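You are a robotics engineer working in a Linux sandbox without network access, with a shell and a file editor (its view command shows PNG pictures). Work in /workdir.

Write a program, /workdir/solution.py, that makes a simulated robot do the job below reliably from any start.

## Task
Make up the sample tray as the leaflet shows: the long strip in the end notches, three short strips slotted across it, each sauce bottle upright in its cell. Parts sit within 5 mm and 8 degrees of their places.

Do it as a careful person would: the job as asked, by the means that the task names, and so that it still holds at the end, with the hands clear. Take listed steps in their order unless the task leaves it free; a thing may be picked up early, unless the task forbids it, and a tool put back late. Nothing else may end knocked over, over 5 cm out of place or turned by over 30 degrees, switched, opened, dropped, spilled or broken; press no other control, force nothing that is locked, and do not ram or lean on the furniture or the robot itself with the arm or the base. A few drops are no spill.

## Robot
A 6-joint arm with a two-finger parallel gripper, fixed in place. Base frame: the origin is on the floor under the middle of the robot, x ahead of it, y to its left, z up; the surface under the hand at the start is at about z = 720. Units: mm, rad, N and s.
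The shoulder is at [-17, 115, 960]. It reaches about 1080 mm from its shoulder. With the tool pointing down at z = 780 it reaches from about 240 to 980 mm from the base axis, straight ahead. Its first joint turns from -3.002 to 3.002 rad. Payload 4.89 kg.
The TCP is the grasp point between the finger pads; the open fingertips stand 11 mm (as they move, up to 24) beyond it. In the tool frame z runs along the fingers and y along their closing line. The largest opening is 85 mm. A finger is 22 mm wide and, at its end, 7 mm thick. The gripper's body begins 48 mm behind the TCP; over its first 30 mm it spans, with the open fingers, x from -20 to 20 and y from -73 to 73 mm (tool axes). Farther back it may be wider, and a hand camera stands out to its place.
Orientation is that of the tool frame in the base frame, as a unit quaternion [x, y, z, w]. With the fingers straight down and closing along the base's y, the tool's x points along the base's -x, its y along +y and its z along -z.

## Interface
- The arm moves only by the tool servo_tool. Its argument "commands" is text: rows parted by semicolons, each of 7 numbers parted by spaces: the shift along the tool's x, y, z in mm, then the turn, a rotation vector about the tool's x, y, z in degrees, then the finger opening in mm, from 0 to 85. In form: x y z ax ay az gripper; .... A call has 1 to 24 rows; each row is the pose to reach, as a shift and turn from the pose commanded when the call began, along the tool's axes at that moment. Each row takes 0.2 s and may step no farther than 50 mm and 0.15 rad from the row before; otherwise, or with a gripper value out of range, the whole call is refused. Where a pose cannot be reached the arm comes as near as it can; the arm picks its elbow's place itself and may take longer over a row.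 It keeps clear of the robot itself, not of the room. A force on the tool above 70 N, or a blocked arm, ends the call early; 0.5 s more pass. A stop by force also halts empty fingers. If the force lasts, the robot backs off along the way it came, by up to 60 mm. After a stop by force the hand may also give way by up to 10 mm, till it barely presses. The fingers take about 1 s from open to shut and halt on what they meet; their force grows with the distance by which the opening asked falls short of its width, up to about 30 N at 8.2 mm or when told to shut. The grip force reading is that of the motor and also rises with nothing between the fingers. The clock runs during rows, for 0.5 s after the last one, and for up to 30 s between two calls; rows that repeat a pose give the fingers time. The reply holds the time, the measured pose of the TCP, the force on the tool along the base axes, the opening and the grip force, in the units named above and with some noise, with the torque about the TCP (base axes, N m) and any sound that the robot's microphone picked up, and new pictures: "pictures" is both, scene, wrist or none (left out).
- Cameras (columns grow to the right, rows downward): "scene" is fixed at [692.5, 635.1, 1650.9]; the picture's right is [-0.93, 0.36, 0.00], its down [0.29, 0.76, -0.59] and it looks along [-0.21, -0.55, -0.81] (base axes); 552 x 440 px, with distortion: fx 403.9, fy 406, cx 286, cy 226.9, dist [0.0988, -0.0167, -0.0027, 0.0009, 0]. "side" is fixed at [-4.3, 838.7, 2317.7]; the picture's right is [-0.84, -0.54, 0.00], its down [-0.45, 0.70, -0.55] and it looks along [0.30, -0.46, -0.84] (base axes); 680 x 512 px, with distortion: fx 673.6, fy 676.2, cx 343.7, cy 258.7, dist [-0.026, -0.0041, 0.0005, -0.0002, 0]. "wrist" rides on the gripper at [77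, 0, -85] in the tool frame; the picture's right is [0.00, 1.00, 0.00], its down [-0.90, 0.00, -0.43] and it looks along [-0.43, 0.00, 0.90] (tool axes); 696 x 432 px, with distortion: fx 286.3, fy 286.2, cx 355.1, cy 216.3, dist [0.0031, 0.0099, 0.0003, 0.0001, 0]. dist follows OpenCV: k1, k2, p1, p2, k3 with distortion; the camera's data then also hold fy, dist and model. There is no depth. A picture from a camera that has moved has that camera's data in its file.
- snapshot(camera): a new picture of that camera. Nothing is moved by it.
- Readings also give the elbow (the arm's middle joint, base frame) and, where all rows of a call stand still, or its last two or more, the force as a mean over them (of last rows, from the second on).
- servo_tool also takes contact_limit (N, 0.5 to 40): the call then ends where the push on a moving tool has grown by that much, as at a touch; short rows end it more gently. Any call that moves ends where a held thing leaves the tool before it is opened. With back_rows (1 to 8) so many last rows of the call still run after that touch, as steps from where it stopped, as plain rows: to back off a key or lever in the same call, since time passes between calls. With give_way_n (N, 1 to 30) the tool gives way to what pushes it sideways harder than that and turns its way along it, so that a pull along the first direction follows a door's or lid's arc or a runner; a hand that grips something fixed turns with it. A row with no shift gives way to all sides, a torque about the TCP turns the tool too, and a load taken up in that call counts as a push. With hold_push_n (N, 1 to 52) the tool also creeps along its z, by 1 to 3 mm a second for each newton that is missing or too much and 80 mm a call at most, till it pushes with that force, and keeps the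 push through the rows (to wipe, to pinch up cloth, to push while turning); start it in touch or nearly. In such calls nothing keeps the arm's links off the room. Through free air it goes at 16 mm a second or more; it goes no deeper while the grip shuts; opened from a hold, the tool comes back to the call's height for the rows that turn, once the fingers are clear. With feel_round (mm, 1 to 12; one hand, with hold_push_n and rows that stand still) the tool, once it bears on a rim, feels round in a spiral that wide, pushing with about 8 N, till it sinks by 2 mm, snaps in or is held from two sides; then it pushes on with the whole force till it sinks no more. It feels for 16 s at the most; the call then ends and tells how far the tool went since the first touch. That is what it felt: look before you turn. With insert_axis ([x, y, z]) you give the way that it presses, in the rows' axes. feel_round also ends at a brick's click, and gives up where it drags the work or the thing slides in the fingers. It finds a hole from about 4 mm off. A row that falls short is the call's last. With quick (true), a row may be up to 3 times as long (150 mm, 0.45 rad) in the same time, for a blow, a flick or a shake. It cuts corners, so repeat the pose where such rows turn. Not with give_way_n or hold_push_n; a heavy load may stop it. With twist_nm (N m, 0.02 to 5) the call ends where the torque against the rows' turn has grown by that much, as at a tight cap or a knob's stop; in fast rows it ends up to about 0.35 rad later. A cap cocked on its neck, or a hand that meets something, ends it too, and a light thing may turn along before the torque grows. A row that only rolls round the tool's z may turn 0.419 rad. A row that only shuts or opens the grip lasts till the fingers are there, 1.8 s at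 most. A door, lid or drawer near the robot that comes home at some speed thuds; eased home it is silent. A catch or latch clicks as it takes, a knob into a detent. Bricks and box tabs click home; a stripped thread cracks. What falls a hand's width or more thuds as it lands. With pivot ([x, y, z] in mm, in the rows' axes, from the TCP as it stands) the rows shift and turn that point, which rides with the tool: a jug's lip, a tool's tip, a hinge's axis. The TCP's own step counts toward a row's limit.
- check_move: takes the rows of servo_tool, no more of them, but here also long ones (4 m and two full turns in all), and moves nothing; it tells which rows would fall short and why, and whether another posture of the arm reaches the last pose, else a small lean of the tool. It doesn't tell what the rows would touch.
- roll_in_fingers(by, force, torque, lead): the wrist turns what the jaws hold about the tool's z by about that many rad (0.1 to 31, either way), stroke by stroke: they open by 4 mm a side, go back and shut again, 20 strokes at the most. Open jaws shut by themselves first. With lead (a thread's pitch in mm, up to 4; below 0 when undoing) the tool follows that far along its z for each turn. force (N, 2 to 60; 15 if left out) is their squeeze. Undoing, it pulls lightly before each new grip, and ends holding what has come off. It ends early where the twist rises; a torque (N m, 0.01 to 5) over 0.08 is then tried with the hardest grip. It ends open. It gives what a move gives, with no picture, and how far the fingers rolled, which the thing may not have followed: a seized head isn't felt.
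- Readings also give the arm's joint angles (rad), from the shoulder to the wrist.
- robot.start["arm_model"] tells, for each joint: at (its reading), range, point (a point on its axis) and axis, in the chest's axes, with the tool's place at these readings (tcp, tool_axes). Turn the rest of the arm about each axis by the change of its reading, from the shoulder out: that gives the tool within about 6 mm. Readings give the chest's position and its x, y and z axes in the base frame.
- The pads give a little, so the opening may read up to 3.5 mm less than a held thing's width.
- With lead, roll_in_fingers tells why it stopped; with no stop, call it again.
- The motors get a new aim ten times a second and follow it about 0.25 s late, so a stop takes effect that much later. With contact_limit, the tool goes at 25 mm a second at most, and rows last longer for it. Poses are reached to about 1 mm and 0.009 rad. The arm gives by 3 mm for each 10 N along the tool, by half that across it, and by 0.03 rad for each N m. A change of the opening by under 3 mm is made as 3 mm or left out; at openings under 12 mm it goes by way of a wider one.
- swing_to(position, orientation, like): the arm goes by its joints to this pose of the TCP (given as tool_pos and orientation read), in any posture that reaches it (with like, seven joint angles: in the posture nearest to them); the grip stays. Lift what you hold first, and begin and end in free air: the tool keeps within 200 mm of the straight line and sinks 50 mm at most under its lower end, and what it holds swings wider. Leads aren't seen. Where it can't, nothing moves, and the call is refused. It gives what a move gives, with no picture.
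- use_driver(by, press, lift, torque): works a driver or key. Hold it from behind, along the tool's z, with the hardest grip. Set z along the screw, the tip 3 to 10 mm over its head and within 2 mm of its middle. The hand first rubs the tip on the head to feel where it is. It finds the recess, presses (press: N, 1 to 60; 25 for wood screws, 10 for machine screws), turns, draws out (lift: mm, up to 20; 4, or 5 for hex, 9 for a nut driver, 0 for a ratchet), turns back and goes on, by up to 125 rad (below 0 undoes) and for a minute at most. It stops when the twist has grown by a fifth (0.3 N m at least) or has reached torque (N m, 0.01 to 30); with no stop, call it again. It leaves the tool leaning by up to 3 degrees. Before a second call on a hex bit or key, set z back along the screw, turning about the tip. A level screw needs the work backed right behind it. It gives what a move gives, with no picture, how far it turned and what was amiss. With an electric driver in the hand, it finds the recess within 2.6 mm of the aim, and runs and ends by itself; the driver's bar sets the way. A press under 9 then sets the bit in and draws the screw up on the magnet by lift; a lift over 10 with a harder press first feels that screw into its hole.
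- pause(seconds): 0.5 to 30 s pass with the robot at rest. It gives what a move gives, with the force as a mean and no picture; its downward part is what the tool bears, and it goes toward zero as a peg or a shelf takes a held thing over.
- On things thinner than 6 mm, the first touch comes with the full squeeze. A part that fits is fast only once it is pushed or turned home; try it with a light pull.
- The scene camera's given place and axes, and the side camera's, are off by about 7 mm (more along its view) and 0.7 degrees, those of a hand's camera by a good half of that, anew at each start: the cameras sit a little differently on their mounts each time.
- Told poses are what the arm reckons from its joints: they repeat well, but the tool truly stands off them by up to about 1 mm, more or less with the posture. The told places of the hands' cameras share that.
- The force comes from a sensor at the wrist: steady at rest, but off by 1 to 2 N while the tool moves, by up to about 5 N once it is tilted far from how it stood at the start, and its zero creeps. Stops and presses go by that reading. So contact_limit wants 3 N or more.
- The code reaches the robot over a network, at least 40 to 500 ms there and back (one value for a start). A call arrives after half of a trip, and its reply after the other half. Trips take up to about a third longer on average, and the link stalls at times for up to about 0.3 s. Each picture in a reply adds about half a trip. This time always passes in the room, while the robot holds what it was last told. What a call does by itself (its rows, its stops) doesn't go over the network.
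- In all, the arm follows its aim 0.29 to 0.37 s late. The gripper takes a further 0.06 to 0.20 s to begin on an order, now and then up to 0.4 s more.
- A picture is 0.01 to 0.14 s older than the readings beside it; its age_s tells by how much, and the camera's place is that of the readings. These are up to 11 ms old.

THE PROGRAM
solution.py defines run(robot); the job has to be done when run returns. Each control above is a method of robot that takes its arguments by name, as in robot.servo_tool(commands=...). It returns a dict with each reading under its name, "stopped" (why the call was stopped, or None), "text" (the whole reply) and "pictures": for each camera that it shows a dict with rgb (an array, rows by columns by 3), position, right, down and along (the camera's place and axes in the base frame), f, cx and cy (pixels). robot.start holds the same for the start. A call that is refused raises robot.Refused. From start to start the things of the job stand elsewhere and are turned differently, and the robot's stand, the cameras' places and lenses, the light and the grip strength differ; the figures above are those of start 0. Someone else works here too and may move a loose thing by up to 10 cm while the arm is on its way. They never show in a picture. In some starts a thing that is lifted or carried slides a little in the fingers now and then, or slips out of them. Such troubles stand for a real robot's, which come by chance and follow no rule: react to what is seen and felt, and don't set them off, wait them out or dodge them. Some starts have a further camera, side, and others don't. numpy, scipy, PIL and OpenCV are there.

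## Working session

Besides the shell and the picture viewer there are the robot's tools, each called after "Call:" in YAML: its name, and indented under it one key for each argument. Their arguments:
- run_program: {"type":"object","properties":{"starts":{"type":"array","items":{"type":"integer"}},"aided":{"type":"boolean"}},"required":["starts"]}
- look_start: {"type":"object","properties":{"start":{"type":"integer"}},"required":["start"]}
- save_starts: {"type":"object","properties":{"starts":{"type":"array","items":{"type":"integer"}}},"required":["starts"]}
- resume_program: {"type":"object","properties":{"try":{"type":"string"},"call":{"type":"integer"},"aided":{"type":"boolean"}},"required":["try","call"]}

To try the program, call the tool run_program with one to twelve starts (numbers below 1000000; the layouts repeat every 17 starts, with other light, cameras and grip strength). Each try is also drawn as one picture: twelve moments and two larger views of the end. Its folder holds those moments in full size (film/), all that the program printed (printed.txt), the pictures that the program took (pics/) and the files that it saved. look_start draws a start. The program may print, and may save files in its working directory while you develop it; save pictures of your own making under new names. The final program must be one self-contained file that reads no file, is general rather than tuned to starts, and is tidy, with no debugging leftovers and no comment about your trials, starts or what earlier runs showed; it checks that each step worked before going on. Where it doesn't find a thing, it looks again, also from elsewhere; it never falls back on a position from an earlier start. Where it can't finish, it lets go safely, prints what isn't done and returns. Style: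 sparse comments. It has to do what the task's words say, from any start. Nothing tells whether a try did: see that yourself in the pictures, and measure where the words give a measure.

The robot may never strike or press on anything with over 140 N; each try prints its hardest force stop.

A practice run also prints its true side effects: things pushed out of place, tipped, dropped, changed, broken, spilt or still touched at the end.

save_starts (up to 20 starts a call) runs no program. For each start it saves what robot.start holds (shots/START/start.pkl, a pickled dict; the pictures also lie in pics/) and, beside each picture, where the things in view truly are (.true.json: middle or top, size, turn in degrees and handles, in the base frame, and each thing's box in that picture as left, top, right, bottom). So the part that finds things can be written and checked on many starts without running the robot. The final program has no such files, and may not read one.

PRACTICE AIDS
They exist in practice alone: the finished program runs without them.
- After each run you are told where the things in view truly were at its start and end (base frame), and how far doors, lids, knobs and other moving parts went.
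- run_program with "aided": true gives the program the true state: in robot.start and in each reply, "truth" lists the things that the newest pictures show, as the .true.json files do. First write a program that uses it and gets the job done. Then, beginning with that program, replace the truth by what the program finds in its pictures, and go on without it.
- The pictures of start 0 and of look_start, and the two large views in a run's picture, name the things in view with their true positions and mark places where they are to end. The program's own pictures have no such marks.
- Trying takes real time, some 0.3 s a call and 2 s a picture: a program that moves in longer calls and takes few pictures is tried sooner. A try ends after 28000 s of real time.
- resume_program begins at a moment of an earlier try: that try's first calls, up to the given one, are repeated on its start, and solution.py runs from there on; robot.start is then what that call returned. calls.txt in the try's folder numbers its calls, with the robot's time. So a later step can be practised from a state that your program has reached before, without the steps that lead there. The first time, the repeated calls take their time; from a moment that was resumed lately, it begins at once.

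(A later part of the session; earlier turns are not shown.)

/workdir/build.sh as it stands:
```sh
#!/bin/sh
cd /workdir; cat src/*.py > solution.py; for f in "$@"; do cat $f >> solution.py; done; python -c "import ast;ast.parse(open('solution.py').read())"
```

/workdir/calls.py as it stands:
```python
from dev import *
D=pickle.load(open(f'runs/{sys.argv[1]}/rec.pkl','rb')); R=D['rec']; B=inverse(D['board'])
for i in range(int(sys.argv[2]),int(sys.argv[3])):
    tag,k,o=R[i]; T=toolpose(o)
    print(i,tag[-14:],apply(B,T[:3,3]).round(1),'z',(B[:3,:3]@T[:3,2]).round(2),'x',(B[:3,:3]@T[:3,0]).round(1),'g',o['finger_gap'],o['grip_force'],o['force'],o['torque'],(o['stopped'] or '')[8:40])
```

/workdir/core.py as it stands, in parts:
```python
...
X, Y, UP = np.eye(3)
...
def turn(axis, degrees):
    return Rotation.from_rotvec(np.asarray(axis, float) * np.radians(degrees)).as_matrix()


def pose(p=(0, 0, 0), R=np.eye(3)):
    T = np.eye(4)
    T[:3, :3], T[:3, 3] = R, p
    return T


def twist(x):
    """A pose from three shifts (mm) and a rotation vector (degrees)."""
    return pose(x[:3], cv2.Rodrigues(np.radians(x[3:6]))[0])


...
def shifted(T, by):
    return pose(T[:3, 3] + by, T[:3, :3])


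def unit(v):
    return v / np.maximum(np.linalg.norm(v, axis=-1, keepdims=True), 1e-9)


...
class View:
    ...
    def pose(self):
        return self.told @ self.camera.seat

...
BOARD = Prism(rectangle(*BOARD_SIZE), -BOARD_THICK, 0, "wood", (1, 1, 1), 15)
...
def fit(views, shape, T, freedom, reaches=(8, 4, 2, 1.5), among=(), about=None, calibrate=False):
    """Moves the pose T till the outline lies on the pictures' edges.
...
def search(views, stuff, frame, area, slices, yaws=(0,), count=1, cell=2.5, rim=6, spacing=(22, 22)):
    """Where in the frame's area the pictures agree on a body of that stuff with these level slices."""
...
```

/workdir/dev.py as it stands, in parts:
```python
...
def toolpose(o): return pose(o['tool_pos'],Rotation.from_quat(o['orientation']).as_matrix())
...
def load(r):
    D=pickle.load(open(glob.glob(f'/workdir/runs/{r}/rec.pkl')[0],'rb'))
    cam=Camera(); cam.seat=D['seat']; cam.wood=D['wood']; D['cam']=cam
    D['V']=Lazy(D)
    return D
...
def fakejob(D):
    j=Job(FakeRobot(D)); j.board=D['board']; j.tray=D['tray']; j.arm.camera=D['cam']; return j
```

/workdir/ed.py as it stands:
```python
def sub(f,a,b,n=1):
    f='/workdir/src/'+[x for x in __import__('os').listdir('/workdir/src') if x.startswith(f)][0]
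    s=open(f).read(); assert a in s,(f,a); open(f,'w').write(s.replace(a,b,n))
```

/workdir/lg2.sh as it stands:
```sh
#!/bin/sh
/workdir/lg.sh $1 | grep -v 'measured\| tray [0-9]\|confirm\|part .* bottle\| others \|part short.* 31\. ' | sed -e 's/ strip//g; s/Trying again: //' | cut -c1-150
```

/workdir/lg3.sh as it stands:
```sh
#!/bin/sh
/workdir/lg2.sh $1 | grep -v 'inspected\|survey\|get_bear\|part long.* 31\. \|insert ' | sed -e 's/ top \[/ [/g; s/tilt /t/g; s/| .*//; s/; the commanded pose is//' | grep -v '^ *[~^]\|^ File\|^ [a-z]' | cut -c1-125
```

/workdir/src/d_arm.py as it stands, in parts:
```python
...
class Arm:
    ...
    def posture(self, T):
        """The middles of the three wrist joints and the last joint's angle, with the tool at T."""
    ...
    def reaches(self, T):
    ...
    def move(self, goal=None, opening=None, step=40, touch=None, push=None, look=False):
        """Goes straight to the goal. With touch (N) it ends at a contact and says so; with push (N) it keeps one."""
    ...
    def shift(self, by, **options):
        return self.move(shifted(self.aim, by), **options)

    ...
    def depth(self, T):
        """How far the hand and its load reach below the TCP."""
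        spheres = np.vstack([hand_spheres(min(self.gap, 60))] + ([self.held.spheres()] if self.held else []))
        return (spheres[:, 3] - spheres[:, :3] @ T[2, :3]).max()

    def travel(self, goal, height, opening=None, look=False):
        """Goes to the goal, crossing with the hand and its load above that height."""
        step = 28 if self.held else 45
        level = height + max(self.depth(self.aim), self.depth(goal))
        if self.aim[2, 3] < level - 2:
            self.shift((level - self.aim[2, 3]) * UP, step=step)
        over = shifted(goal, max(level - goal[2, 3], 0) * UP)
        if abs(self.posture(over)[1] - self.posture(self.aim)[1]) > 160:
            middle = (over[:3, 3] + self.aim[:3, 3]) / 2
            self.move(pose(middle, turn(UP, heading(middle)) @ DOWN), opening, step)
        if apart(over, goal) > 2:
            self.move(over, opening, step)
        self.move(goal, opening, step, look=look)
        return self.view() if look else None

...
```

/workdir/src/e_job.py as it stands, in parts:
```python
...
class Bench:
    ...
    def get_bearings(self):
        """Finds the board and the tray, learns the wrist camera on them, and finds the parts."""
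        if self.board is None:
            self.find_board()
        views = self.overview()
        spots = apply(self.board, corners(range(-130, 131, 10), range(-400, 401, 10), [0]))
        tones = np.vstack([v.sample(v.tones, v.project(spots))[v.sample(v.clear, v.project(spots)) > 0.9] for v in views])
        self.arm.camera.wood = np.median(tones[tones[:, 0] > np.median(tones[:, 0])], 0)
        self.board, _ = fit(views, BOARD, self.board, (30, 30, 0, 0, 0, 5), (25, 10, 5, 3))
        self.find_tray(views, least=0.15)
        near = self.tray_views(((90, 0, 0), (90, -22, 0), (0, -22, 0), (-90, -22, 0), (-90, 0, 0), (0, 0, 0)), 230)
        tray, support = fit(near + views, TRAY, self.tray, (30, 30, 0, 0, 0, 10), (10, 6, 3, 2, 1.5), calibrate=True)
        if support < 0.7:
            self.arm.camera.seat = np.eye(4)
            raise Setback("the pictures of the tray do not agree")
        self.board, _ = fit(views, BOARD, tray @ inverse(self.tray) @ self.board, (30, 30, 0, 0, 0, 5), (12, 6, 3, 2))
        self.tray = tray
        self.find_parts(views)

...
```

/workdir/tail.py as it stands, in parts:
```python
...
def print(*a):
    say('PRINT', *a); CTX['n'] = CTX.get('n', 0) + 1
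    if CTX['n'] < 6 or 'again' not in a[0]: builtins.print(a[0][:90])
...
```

Call:
resume_program:
  try: "017_start8"
  call: 70
  aided: true

```text
start 8: the program ran to its end; ended at 533 s after 129 calls; force stops 0; side effects: none; picture: runs/019_start8/film.png
truly, at the start (base frame, mm): long divider strip middle [715.0, 367.0, 763.0], turned 0.0 degrees; short divider strip middle [685.0, 417.0, 763.0], turned 0.0 degrees; short divider strip middle [685.0, 467.0, 763.0], turned 0.0 degrees; short divider strip middle [685.0, 517.0, 763.0], turned 0.0 degrees; red sauce bottle middle [705.0, -61.0, 794.0], turned -23.0 degrees; yellow sauce bottle middle [620.0, -138.0, 794.0], turned -90.0 degrees; green sauce bottle middle [646.0, -246.0, 794.0], turned -132.0 degrees; white sauce bottle middle [641.0, 88.0, 794.0], turned 6.0 degrees; red sauce bottle middle [675.0, -317.0, 782.0], turned 122.0 degrees; yellow sauce bottle middle [781.0, -146.0, 794.0], turned 96.0 degrees; green sauce bottle middle [716.0, -188.0, 794.0], turned -61.0 degrees; white sauce bottle middle [795.0, -6.0, 794.0], turned -134.0 degrees; white sample tray middle [750.0, 132.0, 753.0], turned -90.0 degrees; bottle work board middle [725.0, 132.0, 733.0], turned -90.0 degrees
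truly, at the end (base frame, mm): long divider strip middle [751.0, 133.0, 765.0], turned 90.0 degrees; short divider strip middle [685.0, 417.0, 763.0], turned 0.0 degrees; short divider strip middle [685.0, 467.0, 763.0], turned 0.0 degrees; short divider strip middle [685.0, 515.0, 763.0], turned 0.0 degrees; red sauce bottle middle [705.0, -61.0, 794.0], turned -23.0 degrees; yellow sauce bottle middle [620.0, -138.0, 794.0], turned -90.0 degrees; green sauce bottle middle [646.0, -246.0, 794.0], turned -132.0 degrees; white sauce bottle middle [641.0, 88.0, 794.0], turned 6.0 degrees; red sauce bottle middle [675.0, -317.0, 782.0], turned 122.0 degrees; yellow sauce bottle middle [781.0, -146.0, 794.0], turned 96.0 degrees; green sauce bottle middle [716.0, -188.0, 794.0], turned -61.0 degrees; white sauce bottle middle [795.0, -6.0, 794.0], turned -134.0 degrees; white sample tray middle [751.0, 132.0, 753.0], turned -90.0 degrees; bottle work board middle [725.0, 132.0, 733.0], turned -90.0 degrees; rubber ball middle [810.0, -218.0, 754.0], turned -90.0 degrees; sample tray leaflet middle [1037.0, 208.0, 853.0], turned -101.0 degrees
truly, parts that move: lid left corner tab turns from 85 (shut) to 0 (open) degrees: -0 at the start, -0 to -0 on the way, -0 at the end; lid left corner tab turns from 85 (shut) to 0 (open) degrees: -0 at the start, -0 to -0 on the way, -0 at the end; lid left corner tab turns from 85 (shut) to 0 (open) degrees: -0 at the start, -0 to -0 on the way, -0 at the end; lid left corner tab turns from 85 (shut) to 0 (open) degrees: -0.1 at the start, -0.1 to -0.1 on the way, -0.1 at the end; lid left corner tab turns from 85 (shut) to 0 (open) degrees: -0.1 at the start, -0.1 to -0.1 on the way, -0.1 at the end; lid left corner tab turns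 from 85 (shut) to 0 (open) degrees: 0 at the start, 0 to 0 on the way, 0 at the end; lid front flap turns from 74 (shut) to 0 (open) degrees: 16.5 at the start, 9.6 to 16.5 on the way, 16.5 at the end; lid left corner tab turns from 85 (shut) to 0 (open) degrees: -0.1 at the start, -0.1 to -0.1 on the way, -0.1 at the end
Trying again: no long strip is to be seen
Trying again: out of reach
done early
```

```bash
cd /workdir; ./lg3.sh 019_start8 | head -60
```

```text
 13 PRINT no long is to be seen
 25s_in 9 78 long [-100.6 395.3 -1.4] [ -1 96 -28] s=0.12 err [-1. 0.5 1.6] t106 
 30 examined long [-100.5 395.4 -2.4] [ 0 97 -26] s=0.46 err [-0.9 0.6 0.6] t106
 36 examined long [-100.4 395.3 -2.4] [ -1 96 -26] s=0.47 err [-0.8 0.6 0.6] t106
 36 lay_out long [-100.4 395.3 -2.4] [ -1 96 -26] s=0.47 err [-0.8 0.6 0.6] t106
 36 lay_over_edge long [-100.4 395.3 -2.4] [ -1 96 -26] s=0.47 err [-0.8 0.6 0.6] t106 
 36 topple long [-100.4 395.3 -2.4] [ -1 96 -26] s=0.47 err [-0.8 0.6 0.6] t106 
 36 take long [-100.4 395.3 -2.4] [ -1 96 -26] s=0.47 err [-0.8 0.6 0.6] t106 
 42 set_down 
 61s_in 9 78 long [-80.7 132.8 10.5] [-82 57 6] s=0.33 err [0.3 0. 0.5] t87 
 65 examined long [-80.6 133.1 10.4] [-82 56 6] s=0.34 err [0.4 0.4 0.4] t87
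 69 examined long [-80.8 133.1 10.7] [-82 56 7] s=0.35 err [0.2 0.4 0.7] t87
 69 lay_out long [-80.8 133.1 10.7] [-82 56 7] s=0.35 err [0.2 0.4 0.7] t87
 69 lay_over_edge long [-80.8 133.1 10.7] [-82 56 7] s=0.35 err [0.2 0.4 0.7] t87 
 69 take long [-80.8 133.1 10.7] [-82 56 7] s=0.35 err [0.2 0.4 0.7] t87 
 74 set_down 
 78 stop row 14 touch tcp [-163.6 545.5 6.9] F [0.4, -1.2, 0.7] gap 58.1
 88 examined long [-162.9 544.7 -10.5] [-88 -47 0] s=0.45 err [-0.5 -0.2 0.5] t90
 88 take long [-162.9 544.7 -10.5] [-88 -47 0] s=0.45 err [-0.5 -0.2 0.5] t90 
 89 stop t: 430.2
tool_pos: [562.4, 731.4, 935.4]
orientation: [0.02, 0.998, -0 tcp [-161. 559.3 203.4] F [0.3, -1.0, 0.2] gap 85.0
 89 PRINT out of reach
101s_in 9 78 long [-162.8 545.6 -10. ] [-89 -46 4] s=0.22 err [-0.4 0.7 1. ] t90 
108 examined long [-162.8 544.5 -10.5] [-88 -47 0] s=0.43 err [-0.4 -0.4 0.5] t90
115 examined long [-162.7 544.7 -10.5] [-88 -47 0] s=0.42 err [-0.3 -0.2 0.5] t90
115 take long [-162.7 544.7 -10.5] [-88 -47 0] s=0.42 err [-0.3 -0.2 0.5] t90 
126 stop row 19 touch tcp [ 25.7 -10. 70. ] F [0.2, -1.0, 1.0] gap 2.7
130 PRINT done early
130 cpu 52 t 533 mem 438
```

```bash
cd /workdir; python calls.py 019_start8 85 90; python calls.py 019_start8 114 123;  python - <<'E'
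from dev import *
D=load('019_start8'); R=D['rec']; print(R[88][2]['text'][:900]); print(R[88][1]['commands'].split(';')[-1], R[87][2]['joint angles'] if 'joint angles' in R[87][2] else R[87][2].keys())
j=fakejob(D); A=toolpose(R[87][2]); w=np.array(R[88][1]['commands'].split(';')[-1].split(),float)
for s in np.linspace(0,1,11):
    T=A@twist(w[:6]*s); print(j.arm.reaches(T),j.arm.posture(T)[1].round(),T[:3,2].round(2),end=' | ')
print(np.array(R[0][2]['arm_model']['range']))
E
```

```text
85 nspect/examine [-96.7 471.5 181.6] z [-0.36  0.5  -0.79] x [-0.9 -0.   0.4] g 85.0 0.1 [0.4, 1.6, -0.7] [-0.11, 0.08, 0.14] 
86 nspect/examine [-159.4  560.3  181.6] z [ 0.07 -0.11 -0.99] x [-1.   0.  -0.1] g 85.0 0.0 [0.7, -1.7, -0.1] [0.25, 0.06, 0.03] 
87 nspect/examine [-160.1  561.   170.1] z [ 0.07 -0.11 -0.99] x [-1.   0.  -0.1] g 85.0 0.0 [0.2, -1.8, -0.1] [0.26, 0.0, 0.02] 
88 take [-161.   559.3  203.4] z [ 0.08 -0.1  -0.99] x [-1.   0.  -0.1] g 85.0 0.1 [0.3, -1.0, 0.2] [0.15, 0.02, 0.02] 
89 survey [-27.8 369.7 343.8] z [ 0.  0. -1.] x [-1. -0. -0.] g 85.0 0.0 [0.0, -1.0, 1.0] [0.13, -0.03, 0.03] 
114 nspect/examine [-146.6  544.3  166.9] z [-0.02  0.   -1.  ] x [-1. -0.  0.] g 85.0 0.1 [-0.2, -1.2, 0.2] [0.17, -0.06, 0.02] 
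115 take [-146.5  544.6  216.1] z [-0.01 -0.   -1.  ] x [-1. -0.  0.] g 85.0 0.0 [0.3, -1.6, -0.4] [0.22, 0.02, 0.02] 
116 take [-254.2  530.1  216.4] z [ 0.89  0.46 -0.  ] x [ 0.5 -0.9  0. ] g 28.1 0.0 [-1.5, -0.7, 2.4] [-0.05, 0.29, 0.0] 
117 take [-254.6  530.5  -10.2] z [ 0.89  0.46 -0.  ] x [ 0.5 -0.9 -0. ] g 28.1 0.0 [-1.7, -0.1, 2.9] [-0.1, 0.34, -0.09] 
118 take [-209.6  553.5  -10.3] z [ 0.89  0.46 -0.  ] x [ 0.5 -0.9 -0. ] g 28.1 0.0 [-2.7, -1.2, 3.3] [-0.13, 0.39, -0.04] 
119 take [-209.7  553.5  -10.3] z [ 0.89  0.46 -0.  ] x [ 0.5 -0.9 -0. ] g 2.7 33.6 [-2.2, -0.9, 3.2] [-0.13, 0.38, -0.04] 
120 take [-210.   553.2   19.3] z [ 0.89  0.46 -0.  ] x [ 0.5 -0.9 -0. ] g 2.7 33.7 [-1.4, -0.5, 2.4] [-0.07, 0.28, -0.03] 
121 insert [-210.1  553.9  213.7] z [ 0.89  0.46 -0.  ] x [ 0.5 -0.9 -0. ] g 2.7 33.7 [-1.0, -0.8, 2.3] [-0.06, 0.27, 0.02] 
122 insert [ 25.9 -10.  214.7] z [-0. -0. -1.] x [ 0. -1.  0.] g 2.7 34.4 [0.3, -0.1, 0.0] [0.01, 0.03, 0.01] 
t: 430.2
tool_pos: [562.4, 731.4, 935.4]
orientation: [0.02, 0.998, -0.05, 0.041]
force: [0.3, -1.0, 0.2]
torque: [0.15, 0.02, 0.02]
finger_gap: 85.0
grip_force: 0.1
joint angles: [0.852, 1.292, 0.0, 0.021, 1.286, 1.698, 0.895]
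elbow: [323.9, 312.0, 1077.1]
out of reach, approached as far as the arm can: row 2 (row 2: joint 3 at its end (1 is at the shoulder); short by 12.0 mm and 0.0 rad)
joints allow a turn about the tool's z of: [2.094, -3.84]
chest position: [0.0, 0.0, 960.1]
chest axes: [[1.0, 0.0, 0.0], [0.0, 1.0, 0.0], [0.0, 0.0, 1.0]]
 -3.669 -4.737 -45.693 0.000 0.000 0.000 85.000 [0.853, 1.244, 0.0, 0.199, 1.41, 1.698, 0.897]
False -51.0 [ 0.07 -0.11 -0.99] | False -51.0 [ 0.07 -0.11 -0.99] | False -51.0 [ 0.07 -0.11 -0.99] | False -51.0 [ 0.07 -0.11 -0.99] | False -51.0 [ 0.07 -0.11 -0.99] | False -51.0 [ 0.07 -0.11 -0.99] | False -51.0 [ 0.07 -0.11 -0.99] | False -51.0 [ 0.07 -0.11 -0.99] | False -51.0 [ 0.07 -0.11 -0.99] | False -51.0 [ 0.07 -0.11 -0.99] | False -51.0 [ 0.07 -0.11 -0.99] | [[-2.97  2.97]
 [-1.66  1.95]
 [ 0.    0.  ]
 [ 0.03  2.86]
 [-1.15  4.76]
 [-2.97  2.97]
 [-3.05  3.05]]
```

```bash
cd /workdir; python - <<'E'
from ed import sub
sub('d','''        level = height + max(self.depth(self.aim), self.depth(goal))
        if self.aim[2, 3] < level - 2:
            self.shift((level - self.aim[2, 3]) * UP, step=step)
        over = shifted(goal, max(level - goal[2, 3], 0) * UP)
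''','''        level = height + max(self.depth(self.aim), self.depth(goal))
        if self.aim[2, 3] < level - 2:
            self.move(self.lifted(self.aim, level), step=step)
        over = self.lifted(goal, level)
''')
sub('d','''    def travel(self''','''    def lifted(self, T, level):
        """The pose raised to that level, and drawn in where the arm would not reach so far."""
        T = shifted(T, max(level - T[2, 3], 0) * UP)
        inward = unit((self.shoulder - T[:3, 3]) * [1, 1, 0])
        return next(filter(self.reaches, (shifted(T, by * inward) for by in range(0, 80, 10))), T)

    def travel(self''')
sub('e','''        self.board, _ = fit(views, BOARD, self.board, (30, 30, 0, 0, 0, 5), (25, 10, 5, 3))
''','''        for T, _ in search(views, "wood", self.board, ((-280, 280), (-580, 580)), [(0, BOARD.polygon)], range(-6, 7, 2), cell=5, rim=15):
            self.board, _ = fit(views, BOARD, T, (30, 30, 0, 0, 0, 5), (15, 10, 5, 3))
''')
E
cat > t26.py <<'E'
from dev import *
for r in ['019_start8']+[p.split('/')[-1] for p in sorted(glob.glob('runs/013_*')+glob.glob('runs/017_*'))]:
    D=load(r); R=D['rec']; V=[D['V'][i] for i in D['V'] if R[i][0]=='get_bearings' and i>0][-11:-6]
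    tb=[t for x in R for t in (x[2].get('truth') or []) if 'work board' in t['name']][0]
    out=[]
    for d in ((0,0),(20,40),(-25,-45)):
        B=D['board']@pose((*d,0),turn(UP,2))
        T,s=search(V,"wood",B,((-280,280),(-580,580)),[(0,BOARD.polygon)],range(-6,7,2),cell=5,rim=15)[0]
        T2,s2=fit(V,BOARD,T,(30,30,0,0,0,5),(15,10,5,3)); out.append('%.2f %s %.2f'%(s,(T2[:2,3]-tb['centre'][:2]).round(1),s2))
    print(r,(D['board'][:2,3]-tb['centre'][:2]).round(1),' | '.join(out))
E
python t26.py
```

```text
019_start8 [-0.8 40.4] 0.57 [-0.8  0.8] 0.93 | 0.58 [-0.8  0.8] 0.93 | 0.57 [-0.8  0.8] 0.93
013_start17 [-0.1 -0.2] 0.63 [-0.1 -0.2] 0.93 | 0.63 [-0.1 -0.2] 0.93 | 0.63 [-0.1 -0.2] 0.93
013_start18 [-0.9  0.4] 0.61 [-0.9  0.4] 0.94 | 0.61 [-0.9  0.4] 0.94 | 0.61 [-0.9  0.4] 0.94
013_start20 [-0.   0.5] 0.60 [-0.   0.5] 0.92 | 0.60 [-0.   0.5] 0.92 | 0.60 [-0.   0.5] 0.92
013_start21 [-1.  -0.3] 0.59 [-1.  -0.3] 0.94 | 0.59 [-1.  -0.3] 0.94 | 0.59 [-1.  -0.3] 0.94
013_start31 [-0.7  0. ] 0.63 [-0.7  0. ] 0.98 | 0.62 [-0.7  0. ] 0.98 | 0.63 [-0.7  0. ] 0.98
013_start33 [-0.   0.2] 0.60 [-0.   0.2] 0.96 | 0.60 [-0.   0.2] 0.96 | 0.60 [-0.   0.2] 0.96
013_start41 [ 0.5 -0.3] 0.63 [ 0.5 -0.3] 0.90 | 0.63 [ 0.5 -0.3] 0.90 | 0.63 [ 0.5 -0.3] 0.90
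013_start48 [ 0.8 -0. ] 0.63 [ 0.8 -0. ] 0.98 | 0.63 [ 0.8 -0. ] 0.98 | 0.63 [ 0.8 -0. ] 0.98
017_start17 [-0.1 -0.1] 0.63 [-0.1 -0.1] 0.93 | 0.63 [-0.1 -0.1] 0.93 | 0.63 [-0.1 -0.1] 0.93
017_start19 [-0.7  0.8] 0.62 [-0.7  0.8] 0.89 | 0.62 [-0.7  0.8] 0.89 | 0.62 [-0.7  0.8] 0.89
017_start29 [ 0.5 -0.5] 0.61 [ 0.5 -0.5] 0.96 | 0.61 [ 0.5 -0.5] 0.96 | 0.61 [ 0.5 -0.5] 0.96
017_start3 [0.1 0.6] 0.59 [0.1 0.6] 0.91 | 0.59 [0.1 0.6] 0.91 | 0.59 [0.1 0.6] 0.91
017_start8 [-0.6  0.5] 0.60 [-0.6  0.5] 0.97 | 0.60 [-0.6  0.5] 0.97 | 0.60 [-0.6  0.5] 0.97
```

```bash
cd /workdir; sed -i '2s/.*/P_STRIP, P_BOTTLE, MOST, STOP_AFTER, MAX_CALLS = 0.0, 0.3, 2, 99, 600/' drop2.py; ./build.sh tail.py drop2.py
```

```text
(no output)
```

Call:
run_program:
  starts: [6,9,13,14,15]
  aided: true

```text
start 6: the program ran to its end; ended at 801 s after 307 calls; force stops 0; side effects: none; picture: runs/020_start6/film.png
truly, at the start (base frame, mm): long divider strip middle [715.0, 367.0, 763.0], turned 0.0 degrees; short divider strip middle [685.0, 417.0, 763.0], turned 0.0 degrees; short divider strip middle [685.0, 467.0, 763.0], turned 0.0 degrees; short divider strip middle [685.0, 517.0, 763.0], turned 0.0 degrees; red sauce bottle middle [780.0, -79.0, 794.0], turned 71.0 degrees; yellow sauce bottle middle [620.0, -138.0, 794.0], turned -90.0 degrees; green sauce bottle middle [688.0, -379.0, 740.0], turned -180.0 degrees; white sauce bottle middle [713.0, -35.0, 794.0], turned 47.0 degrees; red sauce bottle middle [684.0, -212.0, 794.0], turned -69.0 degrees; yellow sauce bottle middle [646.0, -64.0, 794.0], turned -2.0 degrees; green sauce bottle middle [701.0, -126.0, 794.0], turned 74.0 degrees; white sauce bottle middle [599.0, 63.0, 794.0], turned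 -105.0 degrees; white sample tray middle [750.0, 132.0, 753.0], turned -90.0 degrees; bottle work board middle [725.0, 132.0, 733.0], turned -90.0 degrees
truly, at the end (base frame, mm): long divider strip middle [751.0, 133.0, 765.0], turned 90.0 degrees; short divider strip middle [751.0, 86.0, 765.0], turned 0.0 degrees; short divider strip middle [751.0, 133.0, 765.0], turned 0.0 degrees; short divider strip middle [750.0, 180.0, 765.0], turned 0.0 degrees; red sauce bottle middle [773.0, 203.0, 798.0], turned 74.0 degrees; yellow sauce bottle middle [727.0, 109.0, 798.0], turned 22.0 degrees; green sauce bottle middle [727.0, 156.0, 798.0], turned -113.0 degrees; white sauce bottle middle [726.0, 203.0, 798.0], turned 46.0 degrees; red sauce bottle middle [727.0, 62.0, 798.0], turned -71.0 degrees; yellow sauce bottle middle [774.0, 156.0, 798.0], turned 170.0 degrees; green sauce bottle middle [773.0, 109.0, 798.0], turned 75.0 degrees; white sauce bottle middle [774.0, 61.0, 798.0], turned -105.0 degrees; white sample tray middle [750.0, 132.0, 753.0], turned -90.0 degrees; bottle work board middle [725.0, 132.0, 733.0], turned -90.0 degrees; sample tray leaflet middle [1056.0, 67.0, 853.0], turned -74.0 degrees; rubber ball middle [810.0, -218.0, 754.0], turned -90.0 degrees
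truly, parts that move: lid left corner tab turns from 85 (shut) to 0 (open) degrees: -0 at the start, -0 to -0 on the way, -0 at the end; lid left corner tab turns from 85 (shut) to 0 (open) degrees: -0 at the start, -0 to -0 on the way, -0 at the end
Trying again: forced drop
Trying again: forced drop
The tray is made up.

start 9: the program ran to its end; ended at 1042 s after 439 calls; force stops 0; side effects: sauce yellow a on the floor; picture: runs/020_start9/film.png
truly, at the start (base frame, mm): long divider strip middle [615.0, 367.0, 763.0], turned 0.0 degrees; short divider strip middle [585.0, 417.0, 763.0], turned 0.0 degrees; short divider strip middle [585.0, 467.0, 763.0], turned 0.0 degrees; short divider strip middle [585.0, 517.0, 763.0], turned 0.0 degrees; red sauce bottle middle [495.0, 141.0, 794.0], turned 91.0 degrees; yellow sauce bottle middle [488.0, -147.0, 794.0], turned 8.0 degrees; green sauce bottle middle [554.0, -227.0, 794.0], turned -115.0 degrees; white sauce bottle middle [504.0, 71.0, 794.0], turned -164.0 degrees; red sauce bottle middle [644.0, -246.0, 794.0], turned -19.0 degrees; yellow sauce bottle middle [706.0, -52.0, 794.0], turned 30.0 degrees; green sauce bottle middle [591.0, -122.0, 794.0], turned -166.0 degrees; white sauce bottle middle [557.0, -358.0, 740.0], turned 4.0 degrees; rubber ball middle [710.0, -218.0, 754.0], turned -90.0 degrees; white sample tray middle [650.0, 132.0, 753.0], turned -90.0 degrees; bottle work board middle [625.0, 132.0, 733.0], turned -90.0 degrees
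truly, at the end (base frame, mm): long divider strip middle [651.0, 128.0, 765.0], turned 88.0 degrees; short divider strip middle [545.0, -99.0, 733.0], turned -104.0 degrees; short divider strip middle [650.0, 128.0, 765.0], turned -2.0 degrees; short divider strip middle [652.0, 175.0, 765.0], turned -5.0 degrees; red sauce bottle middle [677.0, 199.0, 798.0], turned 90.0 degrees; yellow sauce bottle middle [425.0, -105.0, 20.0], turned 94.0 degrees; green sauce bottle middle [627.0, 152.0, 798.0], turned -116.0 degrees; white sauce bottle middle [672.0, 56.0, 798.0], turned -167.0 degrees; red sauce bottle middle [624.0, 58.0, 798.0], turned -19.0 degrees; yellow sauce bottle middle [674.0, 151.0, 798.0], turned 42.0 degrees; green sauce bottle middle [672.0, 104.0, 798.0], turned -168.0 degrees; white sauce bottle middle [630.0, 199.0, 798.0], turned 99.0 degrees; white sample tray middle [651.0, 128.0, 753.0], turned -92.0 degrees; bottle work board middle [625.0, 132.0, 733.0], turned -90.0 degrees; sample tray leaflet middle [1006.0, 169.0, 853.0], turned -80.0 degrees
truly, parts that move: lid left corner tab turns from 85 (shut) to 0 (open) degrees: -0 at the start, -0 to -0 on the way, -0 at the end; lid left corner tab turns from 85 (shut) to 0 (open) degrees: -0 at the start, -0 to -0 on the way, -0 at the end
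Trying again: forced drop
Trying again: out of reach
Trying again: forced drop
Trying again: the white bottle is not where it was
Trying again: no yellow bottle is to be seen
Not in the tray: yellow bottle

start 13: the program ran to its end; ended at 1440 s after 603 calls; force stops 0; side effects: sauce yellow a on the floor; sauce green a on the floor; picture: runs/020_start13/film.png
truly, at the start (base frame, mm): long divider strip middle [665.0, 417.0, 763.0], turned 0.0 degrees; short divider strip middle [635.0, 467.0, 763.0], turned 0.0 degrees; short divider strip middle [635.0, 517.0, 763.0], turned 0.0 degrees; short divider strip middle [635.0, 567.0, 763.0], turned 0.0 degrees; red sauce bottle middle [740.0, -8.0, 794.0], turned -90.0 degrees; yellow sauce bottle middle [530.0, -79.0, 794.0], turned -75.0 degrees; green sauce bottle middle [577.0, -231.0, 794.0], turned -30.0 degrees; white sauce bottle middle [655.0, -8.0, 794.0], turned -90.0 degrees; red sauce bottle middle [688.0, -324.0, 740.0], turned -1.0 degrees; yellow sauce bottle middle [740.0, -88.0, 794.0], turned -90.0 degrees; green sauce bottle middle [636.0, -86.0, 794.0], turned 75.0 degrees; white sauce bottle middle [568.0, 75.0, 794.0], turned 18.0 degrees; bottle work board middle [675.0, 182.0, 733.0], turned -90.0 degrees; white sample tray middle [700.0, 182.0, 753.0], turned -90.0 degrees
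truly, at the end (base frame, mm): long divider strip middle [628.0, -285.0, 769.0], turned 107.0 degrees; short divider strip middle [615.0, -241.0, 774.0], turned 107.0 degrees; short divider strip middle [627.0, -285.0, 769.0], turned -54.0 degrees; short divider strip middle [641.0, -330.0, 764.0], turned -73.0 degrees; red sauce bottle middle [726.0, 252.0, 798.0], turned 155.0 degrees; yellow sauce bottle middle [398.0, -78.0, 20.0], turned -90.0 degrees; green sauce bottle middle [229.0, -142.0, 45.0], turned 60.0 degrees; white sauce bottle middle [704.0, -54.0, 752.0], turned 178.0 degrees; red sauce bottle middle [688.0, -324.0, 740.0], turned -1.0 degrees; yellow sauce bottle middle [726.0, 206.0, 798.0], turned 43.0 degrees; green sauce bottle middle [631.0, -150.0, 752.0], turned 119.0 degrees; white sauce bottle middle [727.0, 110.0, 798.0], turned 17.0 degrees; white sample tray middle [703.0, 181.0, 753.0], turned -89.0 degrees; bottle work board middle [675.0, 182.0, 733.0], turned -90.0 degrees; sample tray leaflet middle [998.0, 65.0, 853.0], turned -102.0 degrees; rubber ball middle [760.0, -168.0, 754.0], turned -90.0 degrees
truly, parts that move: lid left corner tab turns from 85 (shut) to 0 (open) degrees: -0 at the start, -0 to -0 on the way, -0 at the end; lid left corner tab turns from 85 (shut) to 0 (open) degrees: -0 at the start, -0 to -0 on the way, -0 at the end
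Trying again: the short strip does not go in
Trying again: forced drop
Trying again: the yellow bottle is not where it was
Trying again: the fingers missed the yellow bottle
Trying again: the fingers missed the green bottle
    self.move(goal, opening, step, look=look)
    ~~~~~~~~~^^^^^^^^^^^^^^^^^^^^^^^^^^^^^^^^
  File "solution.py", line 647, in move
    self.read(self.robot.servo_tool(commands=rows, **options))
              ~~~~~~~~~~~~~~~~~~~~~^^^^^^^^^^^^^^^^^^^^^^^^^^
  File "solution.py", line 1445, in _servo
    return self.keep(self.r.servo_tool(**k), k)
           ~~~~~~~~~^^^^^^^^^^^^^^^^^^^^^^^^^^^
  File "solution.py", line 1422, in _limit
    if len(REC) > MAX_CALLS: raise RuntimeError('too many calls')
                             ^^^^^^^^^^^^^^^^^^^^^^^^^^^^^^^^^^^^
RuntimeError: too many calls

start 14: the program ran to its end; ended at 798 s after 345 calls; force stops 0; side effects: none; picture: runs/020_start14/film.png
truly, at the start (base frame, mm): long divider strip middle [665.0, 417.0, 763.0], turned 0.0 degrees; short divider strip middle [635.0, 467.0, 763.0], turned 0.0 degrees; short divider strip middle [635.0, 517.0, 763.0], turned 0.0 degrees; short divider strip middle [635.0, 567.0, 763.0], turned 0.0 degrees; red sauce bottle middle [592.0, 25.0, 794.0], turned 151.0 degrees; yellow sauce bottle middle [594.0, -84.0, 794.0], turned 83.0 degrees; green sauce bottle middle [653.0, -316.0, 740.0], turned 177.0 degrees; white sauce bottle middle [747.0, 45.0, 794.0], turned 135.0 degrees; red sauce bottle middle [609.0, -321.0, 740.0], turned -164.0 degrees; yellow sauce bottle middle [602.0, -160.0, 794.0], turned -40.0 degrees; green sauce bottle middle [655.0, -88.0, 794.0], turned -90.0 degrees; white sauce bottle middle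 [578.0, 112.0, 794.0], turned 169.0 degrees; rubber ball middle [760.0, -168.0, 754.0], turned -90.0 degrees; white sample tray middle [700.0, 182.0, 753.0], turned -90.0 degrees; bottle work board middle [675.0, 182.0, 733.0], turned -90.0 degrees
truly, at the end (base frame, mm): long divider strip middle [700.0, 182.0, 765.0], turned 90.0 degrees; short divider strip middle [700.0, 135.0, 765.0], turned 0.0 degrees; short divider strip middle [700.0, 182.0, 765.0], turned 0.0 degrees; short divider strip middle [700.0, 229.0, 765.0], turned -3.0 degrees; red sauce bottle middle [848.0, 292.0, 740.0], turned 9.0 degrees; yellow sauce bottle middle [723.0, 204.0, 798.0], turned 82.0 degrees; green sauce bottle middle [653.0, -316.0, 740.0], turned 177.0 degrees; white sauce bottle middle [747.0, 45.0, 794.0], turned 135.0 degrees; red sauce bottle middle [609.0, -321.0, 740.0], turned -164.0 degrees; yellow sauce bottle middle [602.0, -160.0, 794.0], turned -40.0 degrees; green sauce bottle middle [723.0, 158.0, 798.0], turned -90.0 degrees; white sauce bottle middle [724.0, 111.0, 798.0], turned 166.0 degrees; sample tray leaflet middle [989.0, 168.0, 853.0], turned -81.0 degrees; white sample tray middle [700.0, 182.0, 753.0], turned -90.0 degrees; bottle work board middle [675.0, 182.0, 733.0], turned -90.0 degrees
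truly, parts that move: lid left corner tab turns from 85 (shut) to 0 (open) degrees: -0 at the start, -0 to -0 on the way, -0 at the end; lid left corner tab turns from 85 (shut) to 0 (open) degrees: -0 at the start, -0 to -0 on the way, -0 at the end; lid left corner tab turns from 85 (shut) to 0 (open) degrees: -0 at the start, -0 to -0 on the way, -0 at the end
Trying again: forced drop
Trying again: forced drop
Trying again: there is no room to take the red bottle
Trying again: there is no room to take the red bottle
Trying again: there is no room to take the red bottle
Not in the tray: red bottle, white bottle, green bottle, yellow bottle, red bottle

start 15: the program ran to its end; ended at 559 s after 250 calls; force stops 0; side effects: none; picture: runs/020_start15/film.png
truly, at the start (base frame, mm): long divider strip middle [765.0, -175.0, 763.0], turned -45.0 degrees; short divider strip middle [779.0, -118.0, 763.0], turned -45.0 degrees; short divider strip middle [815.0, -83.0, 763.0], turned -45.0 degrees; short divider strip middle [850.0, -48.0, 763.0], turned -45.0 degrees; red sauce bottle middle [516.0, -259.0, 794.0], turned 46.0 degrees; yellow sauce bottle middle [341.0, -465.0, 794.0], turned -135.0 degrees; green sauce bottle middle [258.0, -525.0, 794.0], turned -29.0 degrees; white sauce bottle middle [456.0, -347.0, 794.0], turned 27.0 degrees; red sauce bottle middle [230.0, -673.0, 740.0], turned 137.0 degrees; yellow sauce bottle middle [544.0, -488.0, 794.0], turned 123.0 degrees; green sauce bottle middle [453.0, -485.0, 794.0], turned -47.0 degrees; white sauce bottle middle [583.0, -214.0, 794.0], turned 101.0 degrees
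truly, at the end (base frame, mm): long divider strip middle [623.0, -366.0, 765.0], turned -135.0 degrees; short divider strip middle [589.0, -399.0, 765.0], turned -45.0 degrees; short divider strip middle [623.0, -366.0, 765.0], turned -46.0 degrees; short divider strip middle [656.0, -333.0, 765.0], turned -45.0 degrees; red sauce bottle middle [690.0, -332.0, 798.0], turned 47.0 degrees; yellow sauce bottle middle [592.0, -365.0, 798.0], turned -146.0 degrees; green sauce bottle middle [624.0, -332.0, 798.0], turned -29.0 degrees; white sauce bottle middle [656.0, -298.0, 798.0], turned 28.0 degrees; red sauce bottle middle [558.0, -399.0, 798.0], turned -148.0 degrees; yellow sauce bottle middle [656.0, -366.0, 798.0], turned 122.0 degrees; green sauce bottle middle [623.0, -399.0, 798.0], turned -47.0 degrees; white sauce bottle middle [590.0, -432.0, 798.0], turned 101.0 degrees; white sample tray middle [624.0, -366.0, 753.0], turned -135.0 degrees; bottle work board middle [606.0, -348.0, 733.0], turned -135.0 degrees; sample tray leaflet middle [819.0, -647.0, 853.0], turned -115.0 degrees; rubber ball middle [419.0, -656.0, 754.0], turned -135.0 degrees
truly, parts that move: lid left corner tab turns from 85 (shut) to 0 (open) degrees: -0 at the start, -0 to -0 on the way, -0 at the end
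Trying again: forced drop
Trying again: forced drop
Trying again: stopped in row 5: the held thing left the tool; the commanded pose is now th
The tray is made up.
```

```bash
cd /workdir; ./lg3.sh 020_start13 | grep -v 'take .*\[ *-\?0 *-\?0 100\] s=0.[6-9]\|take .* 31\. \]\|forced drop' | head -90
```

```text
 24 stop row 19 touch tcp [25.7 -0.3 58.7] F [0.5, -0.5, 2.2] gap 2.7
 41 stop row 15 touch tcp [ 46.5 -46.5 80.5] F [0.6, -0.7, 1.7] gap 2.7
 44 stop row 3 touch tcp [ 46.8 -45.9 80.8] F [0.1, -0.4, 1.3] gap 2.7
 47 stop row 4 touch tcp [ 46.4 -48. 80.8] F [1.0, -0.2, 1.7] gap 2.7
 50 stop row 3 touch tcp [ 44.9 -47.2 80.6] F [0.5, -0.3, 1.2] gap 2.7
 53 stop row 4 touch tcp [ 47.7 -46.8 80.6] F [0.5, -0.1, 1.7] gap 2.7
 56 stop row 3 touch tcp [ 44.7 -45.3 80.5] F [0.2, 0.3, 0.8] gap 2.7
 59 stop row 4 touch tcp [ 47.7 -48.5 80.5] F [0.5, -0.1, 1.6] gap 2.7
 62 stop row 4 touch tcp [ 45.1 -48.6 80.6] F [1.0, -0.1, 0.6] gap 2.7
 65 stop row 4 touch tcp [ 47.4 -45.4 80.6] F [0.4, -0.6, 1.3] gap 2.7
 68 stop row 4 touch tcp [ 46.8 -44.8 80.6] F [0.8, -0.2, 1.8] gap 2.7
 71 stop row 3 touch tcp [ 46.7 -49.6 80.8] F [0.9, -0.4, 1.6] gap 2.7
 74 stop row 4 touch tcp [ 43. -47.1 80.4] F [1.2, -0.3, 1.3] gap 2.7
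 77 stop row 4 touch tcp [ 49. -46.7 80.4] F [0.4, -0.5, 1.6] gap 2.7
 78 PRINT the short does not go in
 78 set_down 
 82 stop row 6 touch tcp [-18.8 285.3 81.7] F [0.8, -0.4, 2.1] gap 2.7
108 stop row 19 touch tcp [ 49.7 -47.1 58.9] F [0.0, -0.9, 2.0] gap 2.7
125 stop row 19 touch tcp [49.8 -0.4 59.4] F [0.5, -0.4, 1.9] gap 2.7
142 stop row 19 touch tcp [48.6 46.4 59.7] F [0.9, -0.3, 1.6] gap 2.7
147 take red bottle [ 65.9 -190.4 62. ] s=0.72 err [ 0.5 -0.2 -0. ] 
153 FORCED [('red sa', [30.0, -61.0, 89.0], -77.0, 47)]
163 stand_up red bottle [ 29.5 -61.2 88.8] [-71 18 68] s=0.95 err [-0.9 0. -0.2] t47
163 take red bottle [ 29.5 -61.2 88.8] [-71 18 68] s=0.95 err [-0.9 0. -0.2] t47 
168 set_down 
172 stop row 3 touch tcp [ -25.7 -352. 86.7] F [0.7, 2.3, 8.2] gap 40.7
179 PRINT the yellow bottle is not where it was
187 take yellow bottle [-144.6 -261.3 62. ] s=1.00 err [-0. -0. -0.] 
191 PRINT the fingers missed the yellow bottle
202 take green bottle [-106.8 -407.7 62. ] s=0.87 err [ 0.7 -0.5 -0. ] 
206 PRINT the fingers missed the green bottle
217 take yellow bottle [-144.6 -260.2 62. ] s=0.97 err [ 0. 0.1 -0. ] 
221 PRINT the fingers missed the yellow bottle
232 take yellow bottle [-145.2 -260.9 62. ] s=0.99 err [-0.6 -0.7 -0. ] 
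236 PRINT the fingers missed the yellow bottle
247 take green bottle [-107.2 -408.6 62. ] s=0.89 err [ 0.4 0.6 -0. ] 
251 PRINT the fingers missed the green bottle
262 take yellow bottle [-144.8 -260.5 62. ] s=0.99 err [-0.2 -0.2 -0. ] 
266 PRINT the fingers missed the yellow bottle
277 take yellow bottle [-144.5 -260.1 62. ] s=0.99 err [ 0.1 0.1 -0. ] 
281 PRINT the fingers missed the yellow bottle
292 take green bottle [-109. -410.5 62. ] s=0.89 err [ 0.5 -0.3 -0. ] 
296 PRINT the fingers missed the green bottle
307 take yellow bottle [-144.7 -259.7 62. ] s=0.97 err [-0.1 0.5 -0. ] 
311 PRINT the fingers missed the yellow bottle
322 take yellow bottle [-145.3 -259.9 62. ] s=0.99 err [ 0.3 -0.7 -0. ] 
326 PRINT the fingers missed the yellow bottle
337 take green bottle [-108.3 -410.6 62. ] s=0.90 err [ 0.3 -0.4 -0. ] 
341 PRINT the fingers missed the green bottle
352 take yellow bottle [-145.6 -259.8 62. ] s=0.99 err [ 0. -0.6 -0. ] 
356 PRINT the fingers missed the yellow bottle
367 take yellow bottle [-145.5 -259.4 62. ] s=0.99 err [ 0.1 -0.1 -0. ] 
371 PRINT the fingers missed the yellow bottle
382 take green bottle [-108.1 -410.3 62. ] s=0.90 err [ 0.5 -0. -0. ] 
386 PRINT the fingers missed the green bottle
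397 take green bottle [-108.1 -411.3 62. ] s=0.89 err [ 0.5 -0.1 -0. ] 
401 PRINT the fingers missed the green bottle
412 take green bottle [-108.7 -411.5 62. ] s=0.89 err [ 0.9 -0.3 -0. ] 
416 stop row 1: the held thing left the tool tcp [ -94.8 -411.8 134.5] F [0.8, -0.1, 1.4] gap 0.0
426 take white bottle [-106.6 -107.1 62. ] s=0.90 err [ 0. 0.1 -0. ] 
436 stop row 15 touch tcp [ 53.1 -71.7 113.1] F [0.7, -0.8, 2.7] gap 25.2
442 stand_up red bottle [ 6.4 -358.7 55.5] [ 88 -41 -22] s=0.97 err [-0. -0.5 0.5] t104
442 take red bottle [ 6.4 -358.7 55.5] [ 88 -41 -22] s=0.97 err [-0. -0.5 0.5] t104 
445 stop row 13 touch tcp [ -6.5 -353. 68.7] F [0.6, -0.6, 3.3] gap 57.1
445 PRINT the fingers met something short of the red bottle
457 stand_up red bottle [ 6.5 -358.7 55.9] [ 88 -41 -23] s=0.94 err [ 0.1 -0.5 0.9] t103
457 take red bottle [ 6.5 -358.7 55.9] [ 88 -41 -23] s=0.94 err [ 0.1 -0.5 0.9] t103 
460 stop row 6 touch tcp [ -12.3 -350.6 102.2] F [0.8, -0.2, 2.8] gap 57.1
460 PRINT the fingers met something short of the red bottle
472 stand_up red bottle [ 6.4 -358.9 55.4] [ 89 -41 -20] s=0.99 err [-0.1 0.3 0.4] t102
472 take red bottle [ 6.4 -358.9 55.4] [ 89 -41 -20] s=0.99 err [-0.1 0.3 0.4] t102 
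477 set_down 
481 stop row 14 touch tcp [ -49.3 -193.9 26.1] F [1.1, -0.7, 2.6] gap 39.9
487 stand_up red bottle [ -50.3 -209.1 20.8] [ 0 -100 0] s=0.97 err [0.3 0.2 0.8] t90
487 take red bottle [ -50.3 -209.1 20.8] [ 0 -100 0] s=0.97 err [0.3 0.2 0.8] t90 
492 set_down 
497 stop row 14 touch tcp [ -49.1 -249. 50.6] F [0.7, 0.0, 2.1] gap 40.3
502 take red bottle [ -49.2 -244. 62. ] s=0.75 err [ 0.4 0.2 -0. ] 
512 stop row 15 touch tcp [ 51.8 70.5 113.2] F [1.0, -0.2, 2.8] gap 26.0
518 stand_up yellow bottle [ 33.7 -340.9 20.9] [-60 -80 0] s=0.90 err [-0.7 -0.7 0.9] t90
518 take yellow bottle [ 33.7 -340.9 20.9] [-60 -80 0] s=0.90 err [-0.7 -0.7 0.9] t90 
523 set_down 
527 stop row 14 touch tcp [ -49.9 -244.6 25.9] F [1.1, 0.1, 2.6] gap 24.8
533 stand_up yellow bottle [ -49.9 -209.5 19.8] [ 0 -100 -1] s=0.98 err [-0.3 -0.3 -0.2] t90
533 take yellow bottle [ -49.9 -209.5 19.8] [ 0 -100 -1] s=0.98 err [-0.3 -0.3 -0.2] t90 
538 set_down 
543 stop row 14 touch tcp [ -49.7 -248.7 50.1] F [0.2, -0.1, 2.0] gap 40.3
548 take yellow bottle [ -49.6 -244.8 62. ] s=0.85 err [ 0. -0.6 -0. ] 
554 FORCED [('yellow', [-277.0, -260.0, -712.0], -90.0, 90), ('green ', [-446.0, -322.0, -687.0], 58.0, 62), ('yellow', [-17.
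563 take yellow bottle [ -16.2 -160.9 62. ] s=0.79 err [ 0.4 -0.7 -0. ] 
```

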